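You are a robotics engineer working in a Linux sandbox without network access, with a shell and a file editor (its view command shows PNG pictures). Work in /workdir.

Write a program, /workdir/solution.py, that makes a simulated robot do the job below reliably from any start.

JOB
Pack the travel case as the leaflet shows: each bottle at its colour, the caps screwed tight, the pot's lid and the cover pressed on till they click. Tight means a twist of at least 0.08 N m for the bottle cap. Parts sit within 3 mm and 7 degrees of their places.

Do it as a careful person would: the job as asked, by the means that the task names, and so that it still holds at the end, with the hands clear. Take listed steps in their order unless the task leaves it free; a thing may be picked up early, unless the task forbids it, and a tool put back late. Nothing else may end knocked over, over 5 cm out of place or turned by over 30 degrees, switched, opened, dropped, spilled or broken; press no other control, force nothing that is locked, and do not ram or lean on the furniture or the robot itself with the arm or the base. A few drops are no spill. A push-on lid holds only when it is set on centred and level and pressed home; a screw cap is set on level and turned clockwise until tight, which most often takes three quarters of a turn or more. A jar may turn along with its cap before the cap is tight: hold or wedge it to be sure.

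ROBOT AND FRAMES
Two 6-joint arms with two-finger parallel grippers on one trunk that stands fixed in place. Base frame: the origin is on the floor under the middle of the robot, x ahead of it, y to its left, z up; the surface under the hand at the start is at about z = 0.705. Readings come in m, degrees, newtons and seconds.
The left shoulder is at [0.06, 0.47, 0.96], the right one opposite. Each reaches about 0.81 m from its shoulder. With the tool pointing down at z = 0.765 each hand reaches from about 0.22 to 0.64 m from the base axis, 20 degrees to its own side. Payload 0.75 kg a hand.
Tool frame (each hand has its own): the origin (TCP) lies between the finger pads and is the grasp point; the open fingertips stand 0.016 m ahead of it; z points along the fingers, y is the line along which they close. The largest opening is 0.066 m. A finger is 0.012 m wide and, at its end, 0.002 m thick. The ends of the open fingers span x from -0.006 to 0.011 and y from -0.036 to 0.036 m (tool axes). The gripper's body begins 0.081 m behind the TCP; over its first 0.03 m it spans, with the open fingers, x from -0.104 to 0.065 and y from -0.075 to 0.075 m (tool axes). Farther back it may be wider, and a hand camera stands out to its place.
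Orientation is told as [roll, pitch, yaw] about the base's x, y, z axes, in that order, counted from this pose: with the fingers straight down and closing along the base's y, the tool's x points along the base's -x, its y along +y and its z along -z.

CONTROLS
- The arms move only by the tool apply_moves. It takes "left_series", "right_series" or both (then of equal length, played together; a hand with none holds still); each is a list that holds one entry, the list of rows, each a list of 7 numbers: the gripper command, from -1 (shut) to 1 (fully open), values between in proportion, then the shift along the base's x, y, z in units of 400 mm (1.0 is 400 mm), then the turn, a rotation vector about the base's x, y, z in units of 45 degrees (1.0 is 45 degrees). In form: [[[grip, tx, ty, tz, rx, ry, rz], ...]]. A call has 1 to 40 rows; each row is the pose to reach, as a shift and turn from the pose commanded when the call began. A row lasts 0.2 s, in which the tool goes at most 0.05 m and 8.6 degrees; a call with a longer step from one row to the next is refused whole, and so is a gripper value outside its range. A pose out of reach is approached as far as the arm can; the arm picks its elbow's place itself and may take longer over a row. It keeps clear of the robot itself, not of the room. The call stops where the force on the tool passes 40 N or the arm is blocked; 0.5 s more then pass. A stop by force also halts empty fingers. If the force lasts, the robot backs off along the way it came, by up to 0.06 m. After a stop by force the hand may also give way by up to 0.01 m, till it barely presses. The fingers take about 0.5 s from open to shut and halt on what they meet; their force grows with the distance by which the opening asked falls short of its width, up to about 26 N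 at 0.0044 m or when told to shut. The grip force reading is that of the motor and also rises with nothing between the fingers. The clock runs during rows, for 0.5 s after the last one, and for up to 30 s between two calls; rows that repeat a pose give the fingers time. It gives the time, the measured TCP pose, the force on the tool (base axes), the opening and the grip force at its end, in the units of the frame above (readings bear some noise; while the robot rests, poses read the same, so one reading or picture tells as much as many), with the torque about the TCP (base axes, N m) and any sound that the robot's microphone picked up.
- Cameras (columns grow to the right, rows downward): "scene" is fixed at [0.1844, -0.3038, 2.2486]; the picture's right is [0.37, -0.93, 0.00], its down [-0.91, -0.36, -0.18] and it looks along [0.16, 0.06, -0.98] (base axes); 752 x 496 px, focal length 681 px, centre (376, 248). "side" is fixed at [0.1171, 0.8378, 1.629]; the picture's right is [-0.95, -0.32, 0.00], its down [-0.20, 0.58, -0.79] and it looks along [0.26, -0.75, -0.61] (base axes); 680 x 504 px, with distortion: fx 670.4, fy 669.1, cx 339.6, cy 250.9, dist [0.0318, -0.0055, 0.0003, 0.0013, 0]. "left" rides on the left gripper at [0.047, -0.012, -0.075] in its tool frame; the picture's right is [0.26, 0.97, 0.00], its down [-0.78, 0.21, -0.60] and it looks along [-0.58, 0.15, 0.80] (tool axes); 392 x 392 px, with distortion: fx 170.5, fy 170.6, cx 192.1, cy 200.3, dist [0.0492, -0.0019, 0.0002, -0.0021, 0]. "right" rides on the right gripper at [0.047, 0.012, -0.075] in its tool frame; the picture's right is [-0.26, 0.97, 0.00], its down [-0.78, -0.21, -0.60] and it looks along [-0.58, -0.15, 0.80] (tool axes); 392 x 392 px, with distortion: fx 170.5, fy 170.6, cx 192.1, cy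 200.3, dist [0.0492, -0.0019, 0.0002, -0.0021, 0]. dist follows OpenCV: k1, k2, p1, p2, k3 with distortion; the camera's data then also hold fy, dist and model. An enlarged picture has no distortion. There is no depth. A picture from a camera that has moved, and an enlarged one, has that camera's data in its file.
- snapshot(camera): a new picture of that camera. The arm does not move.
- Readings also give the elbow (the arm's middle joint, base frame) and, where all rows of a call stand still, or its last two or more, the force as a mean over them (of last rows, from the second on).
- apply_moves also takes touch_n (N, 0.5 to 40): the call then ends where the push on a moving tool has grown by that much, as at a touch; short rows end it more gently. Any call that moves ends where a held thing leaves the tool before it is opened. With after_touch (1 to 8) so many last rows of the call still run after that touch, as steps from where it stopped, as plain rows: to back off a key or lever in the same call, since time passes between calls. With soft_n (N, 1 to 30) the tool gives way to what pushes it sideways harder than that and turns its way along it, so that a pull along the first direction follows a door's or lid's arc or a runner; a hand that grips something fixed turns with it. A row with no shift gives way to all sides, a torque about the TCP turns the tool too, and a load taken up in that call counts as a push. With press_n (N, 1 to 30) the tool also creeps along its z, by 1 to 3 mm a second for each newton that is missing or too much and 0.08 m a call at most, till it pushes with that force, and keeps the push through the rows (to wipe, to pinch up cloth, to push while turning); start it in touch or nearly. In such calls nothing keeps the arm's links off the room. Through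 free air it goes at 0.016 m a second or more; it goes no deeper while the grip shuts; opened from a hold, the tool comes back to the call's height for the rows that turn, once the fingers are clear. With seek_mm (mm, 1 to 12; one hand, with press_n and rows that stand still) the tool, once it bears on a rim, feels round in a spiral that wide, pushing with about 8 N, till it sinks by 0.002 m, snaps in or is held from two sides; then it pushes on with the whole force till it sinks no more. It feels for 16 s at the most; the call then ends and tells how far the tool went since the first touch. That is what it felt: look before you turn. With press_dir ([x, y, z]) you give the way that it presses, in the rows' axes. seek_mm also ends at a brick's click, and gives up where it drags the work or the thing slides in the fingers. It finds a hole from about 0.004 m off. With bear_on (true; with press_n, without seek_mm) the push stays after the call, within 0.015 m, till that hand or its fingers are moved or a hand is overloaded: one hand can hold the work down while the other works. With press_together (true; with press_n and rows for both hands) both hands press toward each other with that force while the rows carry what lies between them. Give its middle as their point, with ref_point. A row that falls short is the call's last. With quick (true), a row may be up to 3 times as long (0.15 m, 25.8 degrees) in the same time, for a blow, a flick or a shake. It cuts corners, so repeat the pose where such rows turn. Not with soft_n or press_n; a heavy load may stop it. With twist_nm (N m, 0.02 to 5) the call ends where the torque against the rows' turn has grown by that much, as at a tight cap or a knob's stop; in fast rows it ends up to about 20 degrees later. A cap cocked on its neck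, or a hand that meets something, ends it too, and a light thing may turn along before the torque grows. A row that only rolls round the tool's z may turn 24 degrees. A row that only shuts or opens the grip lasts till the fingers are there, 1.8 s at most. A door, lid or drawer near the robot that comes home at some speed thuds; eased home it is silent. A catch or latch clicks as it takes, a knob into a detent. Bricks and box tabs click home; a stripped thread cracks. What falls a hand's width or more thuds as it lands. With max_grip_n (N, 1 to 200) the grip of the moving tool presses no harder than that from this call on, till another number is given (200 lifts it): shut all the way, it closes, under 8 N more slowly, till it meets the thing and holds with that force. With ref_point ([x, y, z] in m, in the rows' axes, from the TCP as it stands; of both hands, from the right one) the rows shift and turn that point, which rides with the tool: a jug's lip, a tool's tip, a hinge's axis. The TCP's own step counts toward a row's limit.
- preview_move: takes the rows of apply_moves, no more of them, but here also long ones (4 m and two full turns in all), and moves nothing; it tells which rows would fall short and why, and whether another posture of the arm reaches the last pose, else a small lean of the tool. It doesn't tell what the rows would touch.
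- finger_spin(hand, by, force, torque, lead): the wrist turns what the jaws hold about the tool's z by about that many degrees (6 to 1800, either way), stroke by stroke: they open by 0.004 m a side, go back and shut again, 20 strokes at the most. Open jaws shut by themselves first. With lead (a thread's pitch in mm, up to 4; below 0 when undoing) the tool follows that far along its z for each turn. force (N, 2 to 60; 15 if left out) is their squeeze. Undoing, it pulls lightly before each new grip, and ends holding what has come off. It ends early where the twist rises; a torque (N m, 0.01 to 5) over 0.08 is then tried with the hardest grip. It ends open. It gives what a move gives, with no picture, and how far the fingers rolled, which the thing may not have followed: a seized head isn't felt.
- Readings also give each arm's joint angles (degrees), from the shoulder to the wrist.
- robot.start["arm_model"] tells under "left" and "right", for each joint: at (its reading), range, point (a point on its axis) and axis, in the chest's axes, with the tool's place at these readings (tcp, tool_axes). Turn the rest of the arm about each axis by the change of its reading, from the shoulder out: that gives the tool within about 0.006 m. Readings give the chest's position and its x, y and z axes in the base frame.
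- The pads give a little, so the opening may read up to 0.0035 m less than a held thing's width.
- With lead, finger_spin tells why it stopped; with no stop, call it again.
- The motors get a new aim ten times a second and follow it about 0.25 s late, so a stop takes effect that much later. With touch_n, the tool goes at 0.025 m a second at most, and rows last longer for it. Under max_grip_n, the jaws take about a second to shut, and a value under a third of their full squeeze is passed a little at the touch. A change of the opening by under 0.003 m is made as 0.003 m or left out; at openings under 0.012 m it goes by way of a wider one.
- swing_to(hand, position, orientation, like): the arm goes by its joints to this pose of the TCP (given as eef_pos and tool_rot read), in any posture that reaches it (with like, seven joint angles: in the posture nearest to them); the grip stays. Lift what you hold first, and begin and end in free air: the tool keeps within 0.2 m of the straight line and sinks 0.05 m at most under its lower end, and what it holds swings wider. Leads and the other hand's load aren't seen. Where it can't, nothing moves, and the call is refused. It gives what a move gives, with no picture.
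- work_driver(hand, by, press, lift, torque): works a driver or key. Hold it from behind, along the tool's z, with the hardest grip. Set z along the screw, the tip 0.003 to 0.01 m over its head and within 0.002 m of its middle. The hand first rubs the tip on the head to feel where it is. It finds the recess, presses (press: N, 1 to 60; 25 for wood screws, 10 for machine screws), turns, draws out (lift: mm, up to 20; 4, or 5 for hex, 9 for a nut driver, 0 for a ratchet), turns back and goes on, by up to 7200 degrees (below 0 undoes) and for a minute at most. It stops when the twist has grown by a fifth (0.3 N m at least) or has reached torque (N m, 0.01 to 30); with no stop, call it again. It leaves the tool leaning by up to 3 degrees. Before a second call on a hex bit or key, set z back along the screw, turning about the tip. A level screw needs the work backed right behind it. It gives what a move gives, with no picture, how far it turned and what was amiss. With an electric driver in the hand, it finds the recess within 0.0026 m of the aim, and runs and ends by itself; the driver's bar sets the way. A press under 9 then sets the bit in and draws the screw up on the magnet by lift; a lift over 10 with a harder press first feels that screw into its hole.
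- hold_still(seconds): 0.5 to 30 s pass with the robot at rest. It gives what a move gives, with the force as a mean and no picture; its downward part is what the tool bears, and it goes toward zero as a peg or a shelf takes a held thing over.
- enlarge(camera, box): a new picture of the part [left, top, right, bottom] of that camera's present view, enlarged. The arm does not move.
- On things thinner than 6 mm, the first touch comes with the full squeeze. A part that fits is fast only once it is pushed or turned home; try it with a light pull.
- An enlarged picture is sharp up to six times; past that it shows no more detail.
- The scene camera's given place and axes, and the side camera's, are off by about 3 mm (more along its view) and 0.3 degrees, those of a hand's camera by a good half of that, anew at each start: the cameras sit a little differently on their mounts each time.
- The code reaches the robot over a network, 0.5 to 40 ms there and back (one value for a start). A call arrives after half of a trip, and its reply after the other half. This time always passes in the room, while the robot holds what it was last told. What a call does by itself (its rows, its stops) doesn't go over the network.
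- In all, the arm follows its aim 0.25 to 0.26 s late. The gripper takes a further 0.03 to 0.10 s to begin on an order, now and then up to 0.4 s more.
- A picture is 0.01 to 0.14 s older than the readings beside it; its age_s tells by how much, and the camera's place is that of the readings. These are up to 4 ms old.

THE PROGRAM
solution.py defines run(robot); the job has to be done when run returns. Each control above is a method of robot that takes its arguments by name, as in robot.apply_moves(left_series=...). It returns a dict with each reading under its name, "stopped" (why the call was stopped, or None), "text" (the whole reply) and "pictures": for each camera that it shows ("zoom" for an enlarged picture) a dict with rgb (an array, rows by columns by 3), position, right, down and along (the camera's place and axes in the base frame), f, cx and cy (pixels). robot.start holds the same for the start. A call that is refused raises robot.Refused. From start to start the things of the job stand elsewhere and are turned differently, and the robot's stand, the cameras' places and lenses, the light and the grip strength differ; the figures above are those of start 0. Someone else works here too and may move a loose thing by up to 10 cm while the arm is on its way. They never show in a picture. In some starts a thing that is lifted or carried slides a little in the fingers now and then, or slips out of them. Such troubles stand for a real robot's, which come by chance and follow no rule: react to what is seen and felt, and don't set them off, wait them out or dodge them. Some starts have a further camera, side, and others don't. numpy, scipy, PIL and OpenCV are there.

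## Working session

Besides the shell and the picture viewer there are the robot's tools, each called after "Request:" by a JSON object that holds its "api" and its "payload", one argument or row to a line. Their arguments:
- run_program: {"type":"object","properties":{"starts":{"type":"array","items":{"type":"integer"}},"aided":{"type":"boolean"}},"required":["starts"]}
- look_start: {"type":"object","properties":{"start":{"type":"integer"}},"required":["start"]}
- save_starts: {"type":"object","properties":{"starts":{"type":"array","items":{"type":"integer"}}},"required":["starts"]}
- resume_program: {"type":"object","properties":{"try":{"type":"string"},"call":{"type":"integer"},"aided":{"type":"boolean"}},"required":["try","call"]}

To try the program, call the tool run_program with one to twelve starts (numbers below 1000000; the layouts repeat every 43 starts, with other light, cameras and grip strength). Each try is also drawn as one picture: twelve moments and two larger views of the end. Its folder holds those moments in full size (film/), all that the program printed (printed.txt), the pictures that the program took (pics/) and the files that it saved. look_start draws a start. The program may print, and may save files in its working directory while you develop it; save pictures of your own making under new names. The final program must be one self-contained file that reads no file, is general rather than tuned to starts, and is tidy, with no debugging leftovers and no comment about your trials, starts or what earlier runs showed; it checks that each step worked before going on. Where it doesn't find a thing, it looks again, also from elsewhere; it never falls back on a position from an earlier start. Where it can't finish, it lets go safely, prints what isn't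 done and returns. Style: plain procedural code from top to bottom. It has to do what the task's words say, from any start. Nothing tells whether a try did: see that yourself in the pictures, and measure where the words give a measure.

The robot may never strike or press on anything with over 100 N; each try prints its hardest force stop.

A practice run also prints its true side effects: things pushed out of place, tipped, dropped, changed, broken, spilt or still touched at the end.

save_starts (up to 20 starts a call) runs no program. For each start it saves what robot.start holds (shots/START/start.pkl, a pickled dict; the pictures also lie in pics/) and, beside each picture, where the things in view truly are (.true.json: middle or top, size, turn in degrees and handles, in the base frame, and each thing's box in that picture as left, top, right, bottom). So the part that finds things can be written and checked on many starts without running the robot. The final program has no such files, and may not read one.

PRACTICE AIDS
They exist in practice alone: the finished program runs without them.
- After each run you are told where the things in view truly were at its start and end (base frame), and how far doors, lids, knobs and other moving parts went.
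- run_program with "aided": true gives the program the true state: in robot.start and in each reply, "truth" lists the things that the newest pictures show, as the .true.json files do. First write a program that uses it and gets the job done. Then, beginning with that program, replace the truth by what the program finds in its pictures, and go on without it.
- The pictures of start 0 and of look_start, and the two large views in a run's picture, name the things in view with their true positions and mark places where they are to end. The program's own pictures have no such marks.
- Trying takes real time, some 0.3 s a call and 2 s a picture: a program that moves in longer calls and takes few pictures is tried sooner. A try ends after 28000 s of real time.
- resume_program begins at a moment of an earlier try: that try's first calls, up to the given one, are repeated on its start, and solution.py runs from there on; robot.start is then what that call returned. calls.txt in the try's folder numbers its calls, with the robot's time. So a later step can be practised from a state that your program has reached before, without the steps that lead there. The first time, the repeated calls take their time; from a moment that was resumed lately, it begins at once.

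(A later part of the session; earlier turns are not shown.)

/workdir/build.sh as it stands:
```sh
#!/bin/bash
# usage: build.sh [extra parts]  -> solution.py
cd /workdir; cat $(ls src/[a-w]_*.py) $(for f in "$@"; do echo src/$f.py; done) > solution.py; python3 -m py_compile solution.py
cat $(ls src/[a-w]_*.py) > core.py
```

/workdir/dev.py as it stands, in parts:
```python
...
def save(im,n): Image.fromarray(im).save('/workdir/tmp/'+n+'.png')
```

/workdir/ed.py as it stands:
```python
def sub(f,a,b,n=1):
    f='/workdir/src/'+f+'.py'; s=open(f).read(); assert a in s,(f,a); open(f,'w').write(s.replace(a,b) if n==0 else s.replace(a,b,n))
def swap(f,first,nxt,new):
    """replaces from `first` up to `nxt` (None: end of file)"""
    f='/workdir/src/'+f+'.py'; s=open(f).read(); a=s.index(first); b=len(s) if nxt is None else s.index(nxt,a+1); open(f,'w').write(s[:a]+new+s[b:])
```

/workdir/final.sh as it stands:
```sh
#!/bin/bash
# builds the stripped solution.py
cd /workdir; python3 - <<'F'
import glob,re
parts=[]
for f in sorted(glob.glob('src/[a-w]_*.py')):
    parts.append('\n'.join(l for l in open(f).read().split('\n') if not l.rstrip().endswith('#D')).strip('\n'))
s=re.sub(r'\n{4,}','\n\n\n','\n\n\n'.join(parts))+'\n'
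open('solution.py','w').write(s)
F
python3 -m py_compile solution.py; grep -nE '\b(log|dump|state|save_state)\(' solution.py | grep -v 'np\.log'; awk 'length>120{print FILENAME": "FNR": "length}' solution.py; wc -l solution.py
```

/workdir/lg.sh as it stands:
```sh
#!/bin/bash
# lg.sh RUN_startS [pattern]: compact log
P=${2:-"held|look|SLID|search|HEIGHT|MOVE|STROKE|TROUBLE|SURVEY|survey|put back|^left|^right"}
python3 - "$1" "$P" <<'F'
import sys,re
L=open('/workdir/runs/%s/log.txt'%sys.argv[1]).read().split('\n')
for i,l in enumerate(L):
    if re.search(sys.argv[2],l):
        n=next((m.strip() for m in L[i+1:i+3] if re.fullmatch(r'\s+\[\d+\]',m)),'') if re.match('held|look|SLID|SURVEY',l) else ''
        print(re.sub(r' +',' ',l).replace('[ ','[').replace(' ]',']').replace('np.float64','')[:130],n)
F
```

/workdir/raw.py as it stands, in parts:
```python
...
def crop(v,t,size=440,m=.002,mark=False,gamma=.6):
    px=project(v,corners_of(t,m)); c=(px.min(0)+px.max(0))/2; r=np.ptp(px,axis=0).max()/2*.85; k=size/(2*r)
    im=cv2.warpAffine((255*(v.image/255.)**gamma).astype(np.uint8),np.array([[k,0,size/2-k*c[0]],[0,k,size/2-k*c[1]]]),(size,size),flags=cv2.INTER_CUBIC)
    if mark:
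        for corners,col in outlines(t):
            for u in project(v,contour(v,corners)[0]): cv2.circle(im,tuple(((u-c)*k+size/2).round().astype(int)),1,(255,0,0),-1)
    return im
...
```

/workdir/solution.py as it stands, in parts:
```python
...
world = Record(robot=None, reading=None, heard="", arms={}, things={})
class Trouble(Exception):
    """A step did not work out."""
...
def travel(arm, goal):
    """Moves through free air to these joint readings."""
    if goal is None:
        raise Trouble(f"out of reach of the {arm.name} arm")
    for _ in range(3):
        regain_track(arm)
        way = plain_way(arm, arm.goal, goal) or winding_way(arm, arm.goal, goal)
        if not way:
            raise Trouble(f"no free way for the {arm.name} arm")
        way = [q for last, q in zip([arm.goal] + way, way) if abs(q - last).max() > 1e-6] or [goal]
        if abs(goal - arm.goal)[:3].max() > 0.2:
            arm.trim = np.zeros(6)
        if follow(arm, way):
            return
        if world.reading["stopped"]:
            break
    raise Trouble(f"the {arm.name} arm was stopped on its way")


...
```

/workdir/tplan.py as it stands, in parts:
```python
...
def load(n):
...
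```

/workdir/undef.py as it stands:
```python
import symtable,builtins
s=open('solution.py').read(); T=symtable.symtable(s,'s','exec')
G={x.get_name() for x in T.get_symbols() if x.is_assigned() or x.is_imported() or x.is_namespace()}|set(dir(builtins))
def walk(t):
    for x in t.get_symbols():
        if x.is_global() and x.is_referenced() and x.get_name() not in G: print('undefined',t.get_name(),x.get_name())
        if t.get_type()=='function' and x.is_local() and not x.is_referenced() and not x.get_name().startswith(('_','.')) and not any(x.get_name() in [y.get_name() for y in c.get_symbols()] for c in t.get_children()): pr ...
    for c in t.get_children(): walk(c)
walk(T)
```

```bash
cd /workdir; for s in 122 130 123; do echo "== $s"; grep -nE -B7 -A1 '^TROUBLE' runs/051_start$s/log.txt | sed 's/  */ /g' | cut -c1-330; done; python3 tang.py 051_start122 051_start123 051_start130 051_start136 | cut -c1-180
```

```text
== 122
129- [15]
130- at t215 z56.2 [ 0.1 0.2 -1.2] [-0.1 0.1 -0.3] Fz4 Mz-0.12 w50.4 
131- shut t216 z56.3 [-0.1 -0. -1.3] [-0.1 -0.1 -0.2] Fz4 Mz-0.14 w30.5 
132- lifted t218 z75.1 [1.3 0.5 5. ] [ 0.1 -0.4 -0.2] Fz-8 Mz-0.15 w30.5 
133-held bottle [-1.7 -0. -1.2] [-0.3 0.5 0. ] 0.90
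134- [16]
135-HALT 39 [ 24.9 54.1 60.2 43.5 82.4 -116.3] [ 42.2 51.2 55.4 20.8 32.6 -28.7] ['stopped in row 6 (right hand): the held thing left the tool; the commanded pose is now the measured one']
136:TROUBLE the right arm was stopped on its way pack:1800/insert:1685/sight_seat:1655/carry:1561/travel:751
137-STATE trouble 182
== 130
101- at t164 z15.0 [0.1 0.3 0. ] [-0.3 -0.1 -0. ] Fz5 Mz-0.06 w49.9 
102- shut t165 z14.7 [-0.4 0.7 0.3] [-0.3 0. 0.1] Fz5 Mz0.09 w30.4 
103- lifted t167 z39.0 [-0.3 1.2 1. ] [-0.1 0.1 0.1] Fz-7 Mz0.16 w31.6 
104-held bottle [0.3 0.4 0. ] [ 1. -0.3 0.2] 0.27
105-SLID [-12.6 0.1 13.6] [ 0.1 -8.8 -0.3] 0.85
106- [7]
107-HALT 40 [-31.9 42.7 77.6 -42.6 60.7 56.4] [ -8.4 47.6 89.6 -55. 53.5 -55.7] ['stopped in row 1 (left hand): the held thing left the tool; the commanded pose is now the measured one']
108:TROUBLE the left arm was stopped on its way pack:1800/insert:1685/sight_seat:1655/carry:1561/travel:751
109-STATE trouble 132
--
381- t144/1.00 t676 z95.5 [-1.9 0.3 0.9] [-1.1 -0.7 -0.2] Fz11 Mz0.04 w23.5 
382-held cap [ 0. 0. -0.4] [-0.8 0.1 -0. ] 1.00
383- [72]
384-STROKE 0 5 h4.0 False 0 -150 drop2.9
385-HALT 1 [ 51.9 55.2 54.8 3.6 75.3 -149.9] [ 51.7 51.3 53.5 2.7 74.8 -149.9] ['stops so far: 1, the hardest at 41 N', 'stopped in row 1 (right hand): the force on the tool passed its limit at 41 N (the readings are from after the stop); the commanded pose is now the measured one']
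386- back t692 z110.6 [0. 0. 0.] [0. 0. 0.] Fz6 Mz-0.06 w31.6 {'stopped': 'stopped in row 1 (right hand): the force on the tool passed its limit at 41 N (the reading'}
387- shut t694 z112.4 [-1.2 1.1 -1.8] [0.1 0.2 0.1] Fz1 Mz0.02 w0.0 
388:TROUBLE the cap is not in the fingers as it should be pack:1803/screw:1750/regrip:1739/shut_on:1505/check_grip:1472
389-STATE trouble 546
== 123
538-STATE round 721
539-PLAN cover 4.5 [('r', 4, 37, 2)] 2 0.0
540-MOVE cover right True 0.014 t999
541-look cover [ 4.2 -3. 0. ] [ 0. -0. -1.] 0.97
542- [117]
543- at t1012 z99.7 [ 0.5 -0.1 1. ] [ 0.3 -0.1 0.1] Fz3 Mz0.05 w32.3 
544- shut t1014 z98.7 [ 1.7 -0.5 1.9] [ 0.1 -0.4 0.2] Fz2 Mz0.03 w0.0 
545:TROUBLE the cover is not in the fingers as it should be take:1539/shut_on:1505/check_grip:1472
546-STATE trouble 729
051_start122
  pi | 13N 708 b162 F18/17 M0.10 lag0.5 | 16N 710 b73 F18/3 M-0.07 lag0.0 T-70 | 20N 710 b20 F19/4 M-0.01 lag0.0 T-125
  ye | 13N 706 b139 F17/15 M0.05 lag0.5 | 16N 709 b276 F19/12 M0.09 lag0.6 | 9N 714 b1 F12/-1 M0.01 lag0.0 T4
  gr | 13N 707 b127 F18/10 M0.09 lag0.5 | 9N 720 b9 F15/2 M0.02 lag0.0 T24
051_start123
  pi | 13N 711 b151 F16/19 M0.12 lag0.8 | 16N 714 b292 F20/21 M0.14 lag0.6 | 20N 714 b177 F24/4 M-0.03 lag0.0 T44
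  ye | 13N 709 b50 F19/2 M-0.04 lag0.0 T53 | 16N 710 b111 F20/2 M-0.02 lag0.0 T-32 | 20N 719 b17 F24/4 M-0.02 lag0.0 T-124
  gr | 13N 711 b140 F17/15 M0.11 lag0.6 | 16N 711 b132 F20/2 M0.00 lag0.0 T-16 | 20N 714 b17 F23/4 M0.00 lag0.0 T-124
051_start130
  pi | 13N 708 b3 F18/5 M-0.03 lag0.0 T-11 | 16N 711 b2 F23/4 M-0.07 lag0.0 T-144 | 20N 714 b16 F24/1 M-0.02 lag0.0 T-131
  ye
  gr | 5N 701 b118 F8/8 M0.03 lag0.3 | 13N 712 b7 F21/2 M-0.11 lag0.0 T-131 | 16N 712 b292 F16/15 M0.15 lag0.3 | 20N 716 b11 F22/5 M-0.03 lag0.0 T-135 | 13N 716 b0 F21/3 M-0.03 lag
051_start136
  pi | 13N 708 b160 F17/15 M0.12 lag0.9 | 16N 711 b288 F19/12 M0.10 lag0.4 | 9N 711 b72 F13/9 M0.09 lag0.9
  ye
  ye | 13N 709 b171 F17/14 M0.11 lag0.7 | 16N 710 b297 F20/18 M0.13 lag1.0 | 20N 714 b279 F20/16 M0.16 lag1.0 | 9N 713 b32 F14/4 M-0.08 lag0.0 T-58
  gr | 13N 707 b129 F16/11 M0.09 lag0.7 | 16N 710 b284 F20/16 M0.14 lag0.6 | 20N 714 b294 F22/17 M0.10 lag0.7 | 9N 720 b17 F13/2 M-0.05 lag0.0 T19
```

```bash
cd /workdir && awk '$2>1130 && $2<1560 {printf "%s%s ", ($4=="enlarge"?"e":($4=="apply_moves"?"m":$4)), (($2-l>3.5)?"(" $1 ":" int($2) ")":""); l=$2}' runs/049_start122/calls.txt; echo; ./lg.sh 051_start122 'PLAN|MOVE|TROUBLE|look cover' | tail -16
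```

```text
m(824:1131) m(825:1138) e m m m m m m m e m e m m m e m m m m m m m m m m m m(852:1173) m(853:1179) e m(855:1183) m(856:1192) m(857:1198) e m m m m m m m m m m e m e m m m e m m m m m m m m m m m m m(888:1237) m(889:1243) e m(891:1248) m(892:1256) m(893:1263) e m m m m m m m m m m m e m m m e m m m m m m m m m m m m m(923:1297) m(924:1303) e m m(927:1315) m(928:1322) e m m m m m m m e m e m m m e m m m m m m m m m m m m(955:1357) m(956:1364) e m(958:1368) m(959:1377) m(960:1384) e m m m m m m m m m m m m e m e m m m e m m m m m m m m m m m m m(993:1424) m(994:1431) e m m(997:1442) m(998:1449) e m m m m m m m m e m e m m m m m m m m m m m m m(1023:1481) m(1024:1485) e m(1026:1489) m(1027:1498) m(1028:1504) e m m m m m m e m(1037:1520) m(1038:1526) e m m m m m m m m m m m m(1051:1546) m e m(1054:1551) m(1055:1558) e 
MOVE lid right True 0.038 t1019 
PLAN soap 4.0 [('r', 12, 52, -24)] 2 0.0 
MOVE soap right True 0.036 t1077 
PLAN cover 47.1 [('r', 25, 57, 0), ('r', 41, 48, 3), ('l', 13, 48, 0), ('r', 5, 48, -16)] 181 0.0 
MOVE cover right False 0.002 t1132 
look cover [0. 1.8 -0.3] [0. 0. 0.1] 0.92 [130]
PLAN cover 24.5 [('r', 41, 48, 3), ('l', 13, 48, 0), ('r', 5, 48, -16)] 107 0.0 
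MOVE cover right False 0.002 t1190 
look cover [-1.2 -1.6 -1.6] [-0. -0. 1.4] 0.99 [134]
PLAN cover 10.5 [('l', 13, 48, 0), ('r', 5, 48, -16)] 4 0.0 
MOVE cover left False 0.05 t1257 
look cover [1.7 -1.5 -1.8] [-0. -0. -1.] 0.81 [138]
PLAN cover 5.3 [('r', 5, 48, -16)] 2 0.0 
MOVE cover right True 0.014 t1302 
look cover [-4.1 3.6 -1.2] [0. 0. -0.1] 0.87 [142]
look cover [-0.1 0.3 -0.2] [-0. -0. 0.1] 0.94 [148]
```

```bash
cd /workdir && python3 - <<'F'
from ed import *
sub('e_route','''    raise Trouble(f"the {arm.name} arm was stopped on its way")''','''    raise Trouble(f"the {arm.name} arm did not get to its goal: {world.reading['stopped'] or 'it fell short'}")''')
F
./build.sh x_dev && OMP_NUM_THREADS=1 timeout 300 python3 mock.py 5 && ./final.sh && python3 undef.py | grep undefined; sed -n '/^def find_leaflet/,/^def overview/p' solution.py; cp -r src bak/c17; cp solution.py bak/final_b.py
```

```text
5 6s pib:l yeb:l grb:l pic:l yec:l grc:l po:l li:r so:r co:r14 [-4.6, 2.0]
376:# Hue angle, its tolerance and the least saturation, in the plane of log(R/G) and log(B/G).
1911 solution.py
def find_leaflet(view):
    """Finds the leaflet on its stand beside the board, by its print. The start picture shows what an arm hides."""
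    place = world.things["board"].p * [1, 1, 0] + [0, -0.5, TABLE_Z]
    scale = view.f / norm(place - view.p)
    view.image = np.maximum(view.image, world.cameras["scene"].image)
    light = np.log(view.image.sum(2) + 24)
    paper = cv2.morphologyEx(light, cv2.MORPH_CLOSE, np.ones((int(0.02 * scale) | 1,) * 2))
    ink = ramp(paper - light, 0.1, 0.4) * ramp(paper - np.percentile(paper, 90), -0.6, -0.3)
    ink = np.minimum(cv2.GaussianBlur(ink.astype(np.float32), (0, 0), 0.006 * scale), 0.15)
    spots = grid(1.25, 0.1)
    sign = 1.0 * (abs(spots).max(1) < 0.95) - (abs(spots).max(1) > 1.05)
    spots = SHEET.mean(0) + spots[:, :2] @ (SHEET[[2, 1]] - SHEET[0]) / 2
    places, turns = place + grid(0.15, 0.008), [about(2, yaw) for yaw in np.radians(np.arange(-135, -75, 3))]
    scores = np.array([sample(ink, project(view, spots @ R.T + places[:, None])) @ sign for R in turns])
    i, j = np.unravel_index(scores.argmax(), scores.shape)
    if scores.max() > 10:
        place, R, spread = places[j] + 0.01 * turns[i][:, 0], turns[i], spread_of([0.01, 0.01, 0.0003], [0.01, 0.01, 3])
        trials = [new_thing("leaflet", "white", place + along * R[:, 0], R) for along in np.linspace(-0.03, 0.03, 7)]
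        fits = [refit(view, trial, spread, 0.012, []) for trial in trials]
        world.things["leaflet"] = max(fits, key=lambda fit: fit[1] - 2 * norm(fit[0].p - place))[0]


def overview(area):
```

Request:
{"api": "run_program", "payload": {
  "starts": [133,134,135,138,139,140,141,142,143,144,145,146]
}}

```text
start 133: the program ran to its end; ended at 1169 s after 880 calls; force stops 0; side effects: none; picture: runs/052_start133/film.png
truly, at the start (base frame, m): travel case middle [0.473, -0.116, 0.726], turned -91.0 degrees; pink travel bottle middle [0.583, 0.086, 0.75], turned 1.0 degrees; yellow travel bottle middle [0.549, 0.013, 0.75], turned -115.0 degrees; green travel bottle middle [0.482, 0.091, 0.75], turned -101.0 degrees; travel cream pot middle [0.337, -0.263, 0.729], turned -64.0 degrees; guest soap middle [0.552, -0.112, 0.739], turned 179.0 degrees; bottle cap middle [0.323, -0.092, 0.72], turned 42.0 degrees; bottle cap middle [0.326, -0.03, 0.72], turned 47.0 degrees; bottle cap middle [0.33, 0.152, 0.718], turned -63.0 degrees; pot lid middle [0.316, -0.335, 0.717], turned 19.0 degrees; clear case cover middle [0.613, -0.22, 0.739], turned -82.0 degrees; travel kit board middle [0.468, -0.116, 0.708], turned -91.0 degrees; travel case leaflet middle [0.465, -0.63, 0.838], turned -111.0 degrees; cotton wipe middle [0.74, -0.333, 0.707], its own corners [[0.699, -0.383, 0.706], [0.764, -0.39, 0.708], [0.78, -0.283, 0.706], [0.715, -0.276, 0.707]], 100% lying open; cotton wipe middle [0.776, -0.453, 0.726], its own corners [[0.78, -0.496, 0.724], [0.813, -0.438, 0.724], [0.814, -0.435, 0.726], [0.782, -0.493, 0.727]], 57% lying open; cotton wipe middle [0.772, -0.451, 0.721], its own corners [[0.767, -0.409, 0.721], [0.735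, -0.467, 0.72], [0.734, -0.469, 0.722], [0.766, -0.411, 0.724]], 57% lying open
truly, at the end (base frame, m): travel case middle [0.463, -0.118, 0.726], turned -47.0 degrees; pink travel bottle middle [0.409, -0.06, 0.756], turned -76.0 degrees; yellow travel bottle middle [0.435, -0.088, 0.756], turned -148.0 degrees; green travel bottle middle [0.461, -0.116, 0.756], turned 137.0 degrees; travel cream pot middle [0.489, -0.147, 0.747], turned -141.0 degrees; guest soap middle [0.517, -0.177, 0.749], turned 134.0 degrees; bottle cap middle [0.461, -0.116, 0.792], turned -115.0 degrees; bottle cap middle [0.409, -0.06, 0.792], turned 24.0 degrees; bottle cap middle [0.435, -0.088, 0.792], turned -53.0 degrees; pot lid middle [0.489, -0.147, 0.764], turned -133.0 degrees; clear case cover middle [0.463, -0.118, 0.777], turned 133.0 degrees; travel case leaflet middle [0.465, -0.63, 0.838], turned -111.0 degrees
The case is packed.

start 134: the program ran to its end; ended at 1120 s after 781 calls; force stops 0; side effects: none; picture: runs/052_start134/film.png
truly, at the start (base frame, m): travel case middle [0.409, 0.054, 0.726], turned -92.0 degrees; pink travel bottle middle [0.472, 0.282, 0.75], turned -65.0 degrees; yellow travel bottle middle [0.509, 0.203, 0.75], turned 26.0 degrees; green travel bottle middle [0.364, 0.224, 0.75], turned 73.0 degrees; travel cream pot middle [0.268, 0.024, 0.729], turned -130.0 degrees; guest soap middle [0.346, -0.175, 0.739], turned -120.0 degrees; bottle cap middle [0.273, 0.078, 0.72], turned 1.0 degrees; bottle cap middle [0.298, 0.202, 0.72], turned 61.0 degrees; bottle cap middle [0.273, 0.26, 0.72], turned 27.0 degrees; pot lid middle [0.267, -0.145, 0.717], turned 42.0 degrees; clear case cover middle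 [0.517, -0.085, 0.759], turned -92.0 degrees; travel kit board middle [0.404, 0.055, 0.708], turned -92.0 degrees
truly, at the end (base frame, m): travel case middle [0.401, 0.066, 0.726], turned -92.0 degrees; pink travel bottle middle [0.403, 0.145, 0.756], turned -150.0 degrees; yellow travel bottle middle [0.401, 0.107, 0.756], turned 157.0 degrees; green travel bottle middle [0.4, 0.07, 0.756], turned 76.0 degrees; travel cream pot middle [0.399, 0.027, 0.747], turned 123.0 degrees; guest soap middle [0.398, -0.013, 0.749], turned -92.0 degrees; bottle cap middle [0.4, 0.07, 0.792], turned -57.0 degrees; bottle cap middle [0.403, 0.145, 0.792], turned -57.0 degrees; bottle cap middle [0.401, 0.107, 0.792], turned 123.0 degrees; pot lid middle [0.399, 0.027, 0.764], turned -35.0 degrees; clear case cover middle [0.401, 0.066, 0.777], turned -92.0 degrees; travel case leaflet middle [0.392, -0.458, 0.838], turned -110.0 degrees
Setback: the yellow cap is not where it was
The case is packed.

start 135: the program ran to its end; ended at 1184 s after 823 calls; force stops 0; side effects: none; picture: runs/052_start135/film.png
truly, at the start (base frame, m): travel case middle [0.359, -0.186, 0.726], turned -90.0 degrees; pink travel bottle middle [0.41, 0.07, 0.75], turned -30.0 degrees; yellow travel bottle middle [0.455, -0.029, 0.75], turned -158.0 degrees; green travel bottle middle [0.386, 0.007, 0.75], turned 145.0 degrees; travel cream pot middle [0.261, -0.281, 0.729], turned -111.0 degrees; guest soap middle [0.248, -0.126, 0.739], turned 61.0 degrees; bottle cap middle [0.282, -0.057, 0.72], turned 150.0 degrees; bottle cap middle [0.213, -0.011, 0.72], turned 37.0 degrees; bottle cap middle [0.278, 0.068, 0.72], turned 98.0 degrees; pot lid middle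 [0.202, -0.413, 0.717], turned 124.0 degrees; clear case cover middle [0.489, -0.226, 0.739], turned 85.0 degrees; travel kit board middle [0.354, -0.186, 0.708], turned -90.0 degrees; cotton wipe middle [0.64, -0.383, 0.707], its own corners [[0.599, -0.433, 0.706], [0.664, -0.439, 0.708], [0.681, -0.332, 0.706], [0.615, -0.326, 0.707]], 100% lying open; travel case leaflet middle [0.362, -0.691, 0.838], turned -108.0 degrees; cotton wipe middle [0.676, -0.503, 0.726], its own corners [[0.681, -0.545, 0.724], [0.713, -0.488, 0.724], [0.714, -0.485, 0.726], [0.682, -0.543, 0.727]], 57% lying open; cotton wipe middle [0.672, -0.501, 0.721], its own corners [[0.667, -0.459, 0.721], [0.635, -0.516, 0.72], [0.635, -0.519, 0.722], [0.666, -0.461, 0.724]], 57% lying open
truly, at the end (base frame, m): travel case middle [0.349, -0.198, 0.726], turned -91.0 degrees; pink travel bottle middle [0.35, -0.118, 0.756], turned 132.0 degrees; yellow travel bottle middle [0.349, -0.156, 0.756], turned -144.0 degrees; green travel bottle middle [0.349, -0.194, 0.756], turned -124.0 degrees; travel cream pot middle [0.348, -0.237, 0.747], turned -157.0 degrees; guest soap middle [0.348, -0.277, 0.749], turned -91.0 degrees; bottle cap middle [0.349, -0.156, 0.792], turned 121.0 degrees; bottle cap middle [0.349, -0.194, 0.792], turned 172.0 degrees; bottle cap middle [0.35, -0.118, 0.792], turned 59.0 degrees; pot lid middle [0.348, -0.237, 0.764], turned 49.0 degrees; clear case cover middle [0.349, -0.198, 0.777], turned 89.0 degrees; travel case leaflet middle [0.362, -0.691, 0.838], turned -108.0 degrees
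The case is packed.
Unsure: the pink cap is screwed down, but its twist was not felt
Unsure: the yellow cap is screwed down, but its twist was not felt

start 138: the program ran to its end; ended at 1279 s after 979 calls; force stops 0; side effects: none; picture: runs/052_start138/film.png
truly, at the start (base frame, m): travel case middle [0.417, -0.124, 0.726], turned 167.0 degrees; pink travel bottle middle [0.572, 0.115, 0.75], turned 107.0 degrees; yellow travel bottle middle [0.548, 0.012, 0.75], turned 30.0 degrees; green travel bottle middle [0.43, 0.126, 0.75], turned 86.0 degrees; travel cream pot middle [0.348, -0.289, 0.729], turned -134.0 degrees; guest soap middle [0.509, -0.293, 0.739], turned 4.0 degrees; bottle cap middle [0.36, -0.02, 0.72], turned -90.0 degrees; bottle cap middle [0.325, 0.04, 0.72], turned 150.0 degrees; bottle cap middle [0.3, 0.116, 0.72], turned -46.0 degrees; pot lid middle [0.359, -0.375, 0.717], turned 91.0 degrees; clear case cover middle [0.593, -0.221, 0.739], turned 95.0 degrees; travel kit board middle [0.455, -0.12, 0.708], turned -90.0 degrees
truly, at the end (base frame, m): travel case middle [0.413, -0.122, 0.726], turned 166.0 degrees; pink travel bottle middle [0.49, -0.141, 0.756], turned 19.0 degrees; yellow travel bottle middle [0.453, -0.131, 0.756], turned -77.0 degrees; green travel bottle middle [0.416, -0.123, 0.756], turned -46.0 degrees; travel cream pot middle [0.376, -0.112, 0.747], turned -24.0 degrees; guest soap middle [0.336, -0.102, 0.749], turned 166.0 degrees; bottle cap middle [0.453, -0.131, 0.792], turned -17.0 degrees; bottle cap middle [0.49, -0.141, 0.792], turned -165.0 degrees; bottle cap middle [0.416, -0.123, 0.792], turned 25.0 degrees; pot lid middle [0.376, -0.112, 0.764],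 turned 79.0 degrees; clear case cover middle [0.413, -0.122, 0.777], turned -14.0 degrees; travel case leaflet middle [0.445, -0.644, 0.838], turned -110.0 degrees
Setback: the right arm did not get to its goal: stopped in row 5 (right hand): the held thing left the tool; the commanded pose is now the measured one
The case is packed.

start 139: the program ran to its end; ended at 1496 s after 1041 calls; force stops 0; side effects: none; picture: runs/052_start139/film.png
truly, at the start (base frame, m): travel case middle [0.458, -0.027, 0.726], turned -91.0 degrees; pink travel bottle middle [0.533, 0.288, 0.721], turned 1.0 degrees; yellow travel bottle middle [0.522, 0.103, 0.75], turned 98.0 degrees; green travel bottle middle [0.482, 0.287, 0.721], turned 0.0 degrees; travel cream pot middle [0.356, -0.131, 0.729], turned -144.0 degrees; guest soap middle [0.3, -0.22, 0.739], turned -97.0 degrees; bottle cap middle [0.4, 0.025, 0.72], turned 64.0 degrees; bottle cap middle [0.414, 0.115, 0.72], turned 49.0 degrees; bottle cap middle [0.326, 0.163, 0.72], turned -25.0 degrees; pot lid middle [0.416, -0.222, 0.717], turned 110.0 degrees; clear case cover middle [0.567, -0.068, 0.739], turned 103.0 degrees; travel kit board middle [0.453, -0.027, 0.708], turned -91.0 degrees
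truly, at the end (base frame, m): travel case middle [0.416, -0.081, 0.726], turned -47.0 degrees; pink travel bottle middle [0.363, -0.023, 0.756], turned 88.0 degrees; yellow travel bottle middle [0.388, -0.051, 0.756], turned 88.0 degrees; green travel bottle middle [0.414, -0.079, 0.756], turned -69.0 degrees; travel cream pot middle [0.443, -0.109, 0.747], turned -56.0 degrees; guest soap middle [0.47, -0.139, 0.749], turned 133.0 degrees; bottle cap middle [0.414, -0.079, 0.792], turned -160.0 degrees; bottle cap middle [0.363, -0.023, 0.792], turned -163.0 degrees; bottle cap middle [0.388, -0.051, 0.792], turned -146.0 degrees; pot lid middle [0.443, -0.109, 0.764], turned 4.0 degrees; clear case cover middle [0.416, -0.081, 0.777], turned 132.0 degrees; travel case leaflet middle [0.443, -0.55, 0.838], turned -110.0 degrees
Setback: out of reach of the right arm
The case is packed.
Unsure: the yellow cap is screwed down, but its twist was not felt
Unsure: the green cap is screwed down, but its twist was not felt

start 140: the program ran to its end; ended at 1535 s after 1130 calls; force stops 0; side effects: none; picture: runs/052_start140/film.png
truly, at the start (base frame, m): travel case middle [0.413, -0.035, 0.726], turned -19.0 degrees; pink travel bottle middle [0.543, 0.195, 0.75], turned -90.0 degrees; yellow travel bottle middle [0.546, 0.14, 0.75], turned 154.0 degrees; green travel bottle middle [0.471, 0.217, 0.75], turned 96.0 degrees; travel cream pot middle [0.329, -0.152, 0.729], turned -124.0 degrees; guest soap middle [0.452, 0.104, 0.739], turned 61.0 degrees; bottle cap middle [0.313, 0.073, 0.72], turned -100.0 degrees; bottle cap middle [0.304, 0.156, 0.72], turned -119.0 degrees; bottle cap middle [0.307, 0.219, 0.72], turned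 29.0 degrees; pot lid middle [0.362, -0.22, 0.717], turned 179.0 degrees; clear case cover middle [0.62, -0.152, 0.739], turned 98.0 degrees; travel kit board middle [0.459, -0.031, 0.708], turned -90.0 degrees; travel case leaflet middle [0.444, -0.539, 0.838], turned -107.0 degrees
truly, at the end (base frame, m): travel case middle [0.41, -0.212, 0.726], turned -23.0 degrees; pink travel bottle middle [0.337, -0.181, 0.756], turned 35.0 degrees; yellow travel bottle middle [0.372, -0.196, 0.756], turned 30.0 degrees; green travel bottle middle [0.407, -0.212, 0.756], turned -36.0 degrees; travel cream pot middle [0.445, -0.228, 0.747], turned 49.0 degrees; guest soap middle [0.482, -0.244, 0.749], turned -23.0 degrees; bottle cap middle [0.337, -0.181, 0.792], turned 1.0 degrees; bottle cap middle [0.407, -0.212, 0.792], turned -33.0 degrees; bottle cap middle [0.372, -0.196, 0.792], turned -14.0 degrees; pot lid middle [0.445, -0.228, 0.765], turned -23.0 degrees; clear case cover middle [0.41, -0.212, 0.777], turned -23.0 degrees; travel case leaflet middle [0.444, -0.539, 0.838], turned -107.0 degrees
Setback: the cap is not in the fingers as it should be
Setback: the green cap is not where it was
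The case is packed.

start 141: the program ran to its end; ended at 1553 s after 1109 calls; force stops 0; side effects: none; picture: runs/052_start141/film.png
truly, at the start (base frame, m): travel case middle [0.407, -0.084, 0.726], turned -90.0 degrees; pink travel bottle middle [0.547, 0.094, 0.75], turned 104.0 degrees; yellow travel bottle middle [0.463, 0.058, 0.75], turned 31.0 degrees; green travel bottle middle [0.414, 0.173, 0.75], turned 86.0 degrees; travel cream pot middle [0.344, -0.19, 0.729], turned -12.0 degrees; guest soap middle [0.497, -0.336, 0.739], turned -125.0 degrees; bottle cap middle [0.302, -0.059, 0.72], turned 150.0 degrees; bottle cap middle [0.336, 0.055, 0.72], turned -95.0 degrees; bottle cap middle [0.352, 0.14, 0.72], turned -15.0 degrees; pot lid middle [0.297, -0.311, 0.717], turned -40.0 degrees; clear case cover middle [0.546, -0.104, 0.739], turned 126.0 degrees; travel kit board middle [0.402, -0.084, 0.708], turned -90.0 degrees; cotton wipe middle [0.69, -0.283, 0.707], its own corners [[0.649, -0.333, 0.706], [0.714, -0.339, 0.708], [0.731, -0.232, 0.706], [0.665, -0.226, 0.707]], 100% lying open; travel case leaflet middle [0.41, -0.604, 0.838], turned -108.0 degrees; cotton wipe middle [0.726, -0.403, 0.726], its own corners [[0.731, -0.445, 0.724], [0.763, -0.388, 0.724], [0.764, -0.385, 0.726], [0.732, -0.443, 0.727]], 57% lying open; cotton wipe middle [0.722, -0.401, 0.721], its own corners [[0.717, -0.359, 0.721], [0.685, -0.416, 0.72], [0.685, -0.419, 0.722], [0.716, -0.361, 0.724]], 57% lying open
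truly, at the end (base frame, m): travel case middle [0.398, -0.094, 0.726], turned -90.0 degrees; pink travel bottle middle [0.399, -0.014, 0.756], turned -14.0 degrees; yellow travel bottle middle [0.398, -0.053, 0.756], turned -86.0 degrees; green travel bottle middle [0.398, -0.091, 0.756], turned -102.0 degrees; travel cream pot middle [0.398, -0.132, 0.747], turned -71.0 degrees; guest soap middle [0.399, -0.174, 0.749], turned 90.0 degrees; bottle cap middle [0.399, -0.014, 0.792], turned -88.0 degrees; bottle cap middle [0.398, -0.091, 0.792], turned -108.0 degrees; bottle cap middle [0.398, -0.053, 0.792], turned 1.0 degrees; pot lid middle [0.398, -0.132, 0.764], turned 5.0 degrees; clear case cover middle [0.398, -0.094, 0.777], turned -90.0 degrees; travel case leaflet middle [0.41, -0.604, 0.838], turned -108.0 degrees
Setback: the bottle is not in the fingers as it should be
Setback: the left arm did not get to its goal: stopped in row 6 (left hand): the held thing left the tool; the commanded pose is now the measured one
Setback: the bottle is not in the fingers as it should be
Setback: the yellow cap is not where it was
Setback: the fingers met something on their way to the yellow cap
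The case is packed.
Unsure: the pink cap is screwed down, but its twist was not felt
Unsure: the green cap is screwed down, but its twist was not felt

start 142: the program ran to its end; ended at 1327 s after 1010 calls; force stops 0; side effects: none; picture: runs/052_start142/film.png
truly, at the start (base frame, m): travel case middle [0.488, -0.086, 0.726], turned -95.0 degrees; pink travel bottle middle [0.61, 0.183, 0.75], turned -92.0 degrees; yellow travel bottle middle [0.546, 0.076, 0.75], turned -39.0 degrees; green travel bottle middle [0.52, 0.155, 0.75], turned -174.0 degrees; travel cream pot middle [0.365, -0.181, 0.729], turned -40.0 degrees; guest soap middle [0.425, -0.037, 0.739], turned 143.0 degrees; bottle cap middle [0.348, 0.045, 0.72], turned -126.0 degrees; bottle cap middle [0.447, 0.077, 0.72], turned -68.0 degrees; bottle cap middle [0.352, 0.182, 0.72], turned 143.0 degrees; pot lid middle [0.425, -0.263, 0.717], turned 83.0 degrees; clear case cover middle [0.638, -0.179, 0.739], turned -64.0 degrees; travel kit board middle [0.497, -0.064, 0.708], turned -92.0 degrees; travel case leaflet middle [0.491, -0.591, 0.838], turned -106.0 degrees
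truly, at the end (base frame, m): travel case middle [0.472, -0.185, 0.726], turned -70.0 degrees; pink travel bottle middle [0.445, -0.111, 0.756], turned -86.0 degrees; yellow travel bottle middle [0.458, -0.147, 0.756], turned -21.0 degrees; green travel bottle middle [0.471, -0.183, 0.756], turned -47.0 degrees; travel cream pot middle [0.485, -0.222, 0.747], turned -125.0 degrees; guest soap middle [0.498, -0.261, 0.749], turned -70.0 degrees; bottle cap middle [0.471, -0.183, 0.792], turned 45.0 degrees; bottle cap middle [0.445, -0.111, 0.792], turned 139.0 degrees; bottle cap middle [0.458, -0.147, 0.792], turned -43.0 degrees; pot lid middle [0.485, -0.222, 0.764], turned 88.0 degrees; clear case cover middle [0.472, -0.185, 0.777], turned -70.0 degrees; travel case leaflet middle [0.491, -0.591, 0.838], turned -106.0 degrees
The case is packed.

start 143: the program ran to its end; ended at 1367 s after 932 calls; force stops 0; side effects: none; picture: runs/052_start143/film.png
truly, at the start (base frame, m): travel case middle [0.41, -0.07, 0.726], turned -90.0 degrees; pink travel bottle middle [0.46, 0.179, 0.75], turned 116.0 degrees; yellow travel bottle middle [0.505, 0.038, 0.75], turned -77.0 degrees; green travel bottle middle [0.41, 0.15, 0.75], turned -90.0 degrees; travel cream pot middle [0.263, -0.125, 0.729], turned 27.0 degrees; guest soap middle [0.372, -0.271, 0.739], turned -24.0 degrees; bottle cap middle [0.306, -0.015, 0.72], turned 167.0 degrees; bottle cap middle [0.313, 0.053, 0.72], turned 160.0 degrees; bottle cap middle [0.349, 0.18, 0.72], turned -111.0 degrees; pot lid middle [0.253, -0.294, 0.717], turned 11.0 degrees; clear case cover middle [0.56, -0.218, 0.739], turned 132.0 degrees; travel kit board middle [0.405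, -0.07, 0.708], turned -90.0 degrees
truly, at the end (base frame, m): travel case middle [0.388, -0.068, 0.726], turned -91.0 degrees; pink travel bottle middle [0.389, 0.012, 0.756], turned -99.0 degrees; yellow travel bottle middle [0.388, -0.027, 0.756], turned 4.0 degrees; green travel bottle middle [0.387, -0.065, 0.756], turned -149.0 degrees; travel cream pot middle [0.386, -0.107, 0.747], turned 131.0 degrees; guest soap middle [0.386, -0.148, 0.749], turned 88.0 degrees; bottle cap middle [0.389, 0.012, 0.792], turned 100.0 degrees; bottle cap middle [0.388, -0.027, 0.792], turned -11.0 degrees; bottle cap middle [0.387, -0.065, 0.792], turned -65.0 degrees; pot lid middle [0.386, -0.107, 0.764], turned -68.0 degrees; clear case cover middle [0.388, -0.068, 0.777], turned 89.0 degrees; travel case leaflet middle [0.425, -0.591, 0.838], turned -110.0 degrees
Setback: the fingers met something on their way to the yellow cap
Setback: the lid lies otherwise than planned
The case is packed.
Unsure: the green cap is screwed down, but its twist was not felt
Unsure: the yellow cap is screwed down, but its twist was not felt

start 144: the program ran to its end; ended at 1304 s after 1015 calls; force stops 0; side effects: none; picture: runs/052_start144/film.png
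truly, at the start (base frame, m): travel case middle [0.476, -0.057, 0.726], turned -88.0 degrees; pink travel bottle middle [0.491, 0.171, 0.75], turned -178.0 degrees; yellow travel bottle middle [0.527, 0.105, 0.75], turned -88.0 degrees; green travel bottle middle [0.464, 0.121, 0.75], turned 108.0 degrees; travel cream pot middle [0.408, -0.131, 0.729], turned 30.0 degrees; guest soap middle [0.385, -0.246, 0.739], turned 129.0 degrees; bottle cap middle [0.334, 0.014, 0.72], turned -21.0 degrees; bottle cap middle [0.303, 0.06, 0.719], turned 23.0 degrees; bottle cap middle [0.313, 0.16, 0.72], turned 127.0 degrees; pot lid middle [0.454, -0.311, 0.717], turned -105.0 degrees; clear case cover middle [0.602, -0.091, 0.739], turned 83.0 degrees; travel kit board middle [0.471, -0.057, 0.708], turned -88.0 degrees
truly, at the end (base frame, m): travel case middle [0.398, 0.049, 0.726], turned -89.0 degrees; pink travel bottle middle [0.397, 0.128, 0.756], turned 9.0 degrees; yellow travel bottle middle [0.397, 0.09, 0.756], turned -131.0 degrees; green travel bottle middle [0.398, 0.053, 0.756], turned -53.0 degrees; travel cream pot middle [0.399, 0.01, 0.747], turned -45.0 degrees; guest soap middle [0.399, -0.031, 0.749], turned 91.0 degrees; bottle cap middle [0.397, 0.128, 0.792], turned -53.0 degrees; bottle cap middle [0.398, 0.053, 0.792], turned -121.0 degrees; bottle cap middle [0.397, 0.09, 0.792], turned 62.0 degrees; pot lid middle [0.399, 0.01, 0.764], turned 91.0 degrees; clear case cover middle [0.398, 0.049, 0.777], turned -89.0 degrees; travel case leaflet middle [0.471, -0.58, 0.838], turned -111.0 degrees
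Setback: no way was found to the next thing
Setback: no way was found to the next thing
Setback: no way was found to the next thing
Setback: no way was found to the next thing
The case is packed.

start 145: the program ran to its end; ended at 1232 s after 887 calls; force stops 0; side effects: none; picture: runs/052_start145/film.png
truly, at the start (base frame, m): travel case middle [0.4, -0.037, 0.726], turned -91.0 degrees; pink travel bottle middle [0.523, 0.207, 0.75], turned 27.0 degrees; yellow travel bottle middle [0.426, 0.138, 0.75], turned 18.0 degrees; green travel bottle middle [0.407, 0.208, 0.75], turned -92.0 degrees; travel cream pot middle [0.244, -0.185, 0.729], turned 96.0 degrees; guest soap middle [0.295, -0.098, 0.739], turned -8.0 degrees; bottle cap middle [0.311, 0.018, 0.72], turned -62.0 degrees; bottle cap middle [0.308, 0.102, 0.72], turned 76.0 degrees; bottle cap middle [0.358, 0.162, 0.72], turned 99.0 degrees; pot lid middle [0.324, -0.275, 0.717], turned 50.0 degrees; clear case cover middle [0.535, -0.09, 0.739], turned 82.0 degrees; travel kit board middle [0.395, -0.037, 0.708], turned -91.0 degrees; cotton wipe middle [0.69, -0.233, 0.707], its own corners [[0.649, -0.283, 0.706], [0.714, -0.29, 0.708], [0.73, -0.183, 0.706], [0.665, -0.176, 0.707]], 100% lying open; travel case leaflet middle [0.418, -0.553, 0.838], turned -108.0 degrees
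truly, at the end (base frame, m): travel case middle [0.386, -0.024, 0.726], turned -93.0 degrees; pink travel bottle middle [0.39, 0.055, 0.756], turned -79.0 degrees; yellow travel bottle middle [0.388, 0.017, 0.756], turned 73.0 degrees; green travel bottle middle [0.386, -0.021, 0.756], turned -163.0 degrees; travel cream pot middle [0.384, -0.063, 0.747], turned -146.0 degrees; guest soap middle [0.382, -0.103, 0.749], turned 87.0 degrees; bottle cap middle [0.388, 0.017, 0.792], turned -159.0 degrees; bottle cap middle [0.386, -0.021, 0.792], turned 163.0 degrees; bottle cap middle [0.39, 0.055, 0.792], turned -3.0 degrees; pot lid middle [0.384, -0.063, 0.764], turned -58.0 degrees; clear case cover middle [0.386, -0.024, 0.777], turned 87.0 degrees; travel case leaflet middle [0.418, -0.553, 0.838], turned -108.0 degrees
Setback: the cap is not in the fingers as it should be
The case is packed.
Unsure: the pink cap is screwed down, but its twist was not felt

start 146: the program ran to its end; ended at 1106 s after 873 calls; force stops 0; side effects: none; picture: runs/052_start146/film.png
truly, at the start (base frame, m): travel case middle [0.416, 0.01, 0.726], turned 1.0 degrees; pink travel bottle middle [0.603, 0.254, 0.75], turned -14.0 degrees; yellow travel bottle middle [0.524, 0.158, 0.75], turned -90.0 degrees; green travel bottle middle [0.508, 0.224, 0.75], turned 19.0 degrees; travel cream pot middle [0.336, -0.092, 0.729], turned -71.0 degrees; guest soap middle [0.432, -0.261, 0.739], turned 69.0 degrees; bottle cap middle [0.393, 0.082, 0.72], turned -31.0 degrees; bottle cap middle [0.401, 0.141, 0.72], turned 155.0 degrees; bottle cap middle [0.36, 0.252, 0.72], turned 162.0 degrees; pot lid middle [0.326, -0.178, 0.717], turned 166.0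 degrees; clear case cover middle [0.611, -0.085, 0.739], turned -64.0 degrees; travel kit board middle [0.464, -0.002, 0.708], turned -90.0 degrees
truly, at the end (base frame, m): travel case middle [0.419, 0.021, 0.726], turned 12.0 degrees; pink travel bottle middle [0.342, 0.005, 0.756], turned 62.0 degrees; yellow travel bottle middle [0.379, 0.013, 0.756], turned 145.0 degrees; green travel bottle middle [0.416, 0.021, 0.756], turned -23.0 degrees; travel cream pot middle [0.457, 0.029, 0.747], turned 123.0 degrees; guest soap middle [0.497, 0.038, 0.749], turned -168.0 degrees; bottle cap middle [0.379, 0.013, 0.792], turned -117.0 degrees; bottle cap middle [0.416, 0.021, 0.792], turned 45.0 degrees; bottle cap middle [0.342, 0.005, 0.792], turned -1.0 degrees; pot lid middle [0.457, 0.029, 0.764], turned -91.0 degrees; clear case cover middle [0.419, 0.021, 0.777], turned 12.0 degrees; travel case leaflet middle [0.464, -0.526, 0.838], turned -109.0 degrees
The case is packed.
```

```bash
cd /workdir && cmp solution.py runs/052_start146/solution.py && ls runs/052_start140/film | tail -4 && python3 - <<'F'
import glob,json,numpy as np
from PIL import Image
ims=[]
for d in sorted(glob.glob('runs/052_start*')):
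    im=Image.open(d+'/film.png').convert('RGB'); ims.append(im.crop((0,600,640,1000)).resize((480,300)))
W=Image.new('RGB',(480*4,300*3))
for i,im in enumerate(ims): W.paste(im,(480*(i%4),300*(i//4)))
W.save('tmp/a.png')
z=[]
for d in sorted(glob.glob('runs/0[35][3491]_start*')):
    fs=sorted(glob.glob(d+'/t[0-9]*.json'))
    for f in fs[::-1][:12]:
        T=json.load(open(f)) or []
        L=[t for t in T if t['name']=='pot lid']; P=[t for t in T if 'cream pot' in t['name']]
        if L and P and abs(L[0]['centre'][2]-.764)<.004: z.append((round(L[0]['centre'][2]*1e3,1),round(P[0]['centre'][2]*1e3,1))); break
print(sorted(z))
F
```

```text
08_856s.png
09_1072s.png
10_1252s.png
11_1535s.png
[(764.0, 747.0), (764.0, 747.0), (764.0, 747.0), (764.0, 747.0), (764.0, 747.0), (764.0, 747.0), (764.0, 747.0), (764.0, 747.0), (764.0, 747.0), (764.0, 747.0), (764.0, 747.0), (764.0, 747.0), (764.0, 747.0), (764.0, 747.0), (764.0, 747.0), (764.0, 747.0), (764.0, 747.0), (764.0, 747.0), (764.0, 747.0), (764.0, 747.0), (764.0, 747.0), (764.0, 747.0), (764.0, 747.0), (764.0, 747.0), (764.0, 747.0), (764.0, 747.0), (764.0, 747.0), (764.0, 747.0), (764.0, 747.0), (764.0, 747.0), (764.0, 747.0), (764.0, 747.0), (764.0, 747.0), (764.0, 747.0), (764.0, 747.0), (764.0, 747.0), (764.0, 747.0), (765.0, 747.0)]
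```

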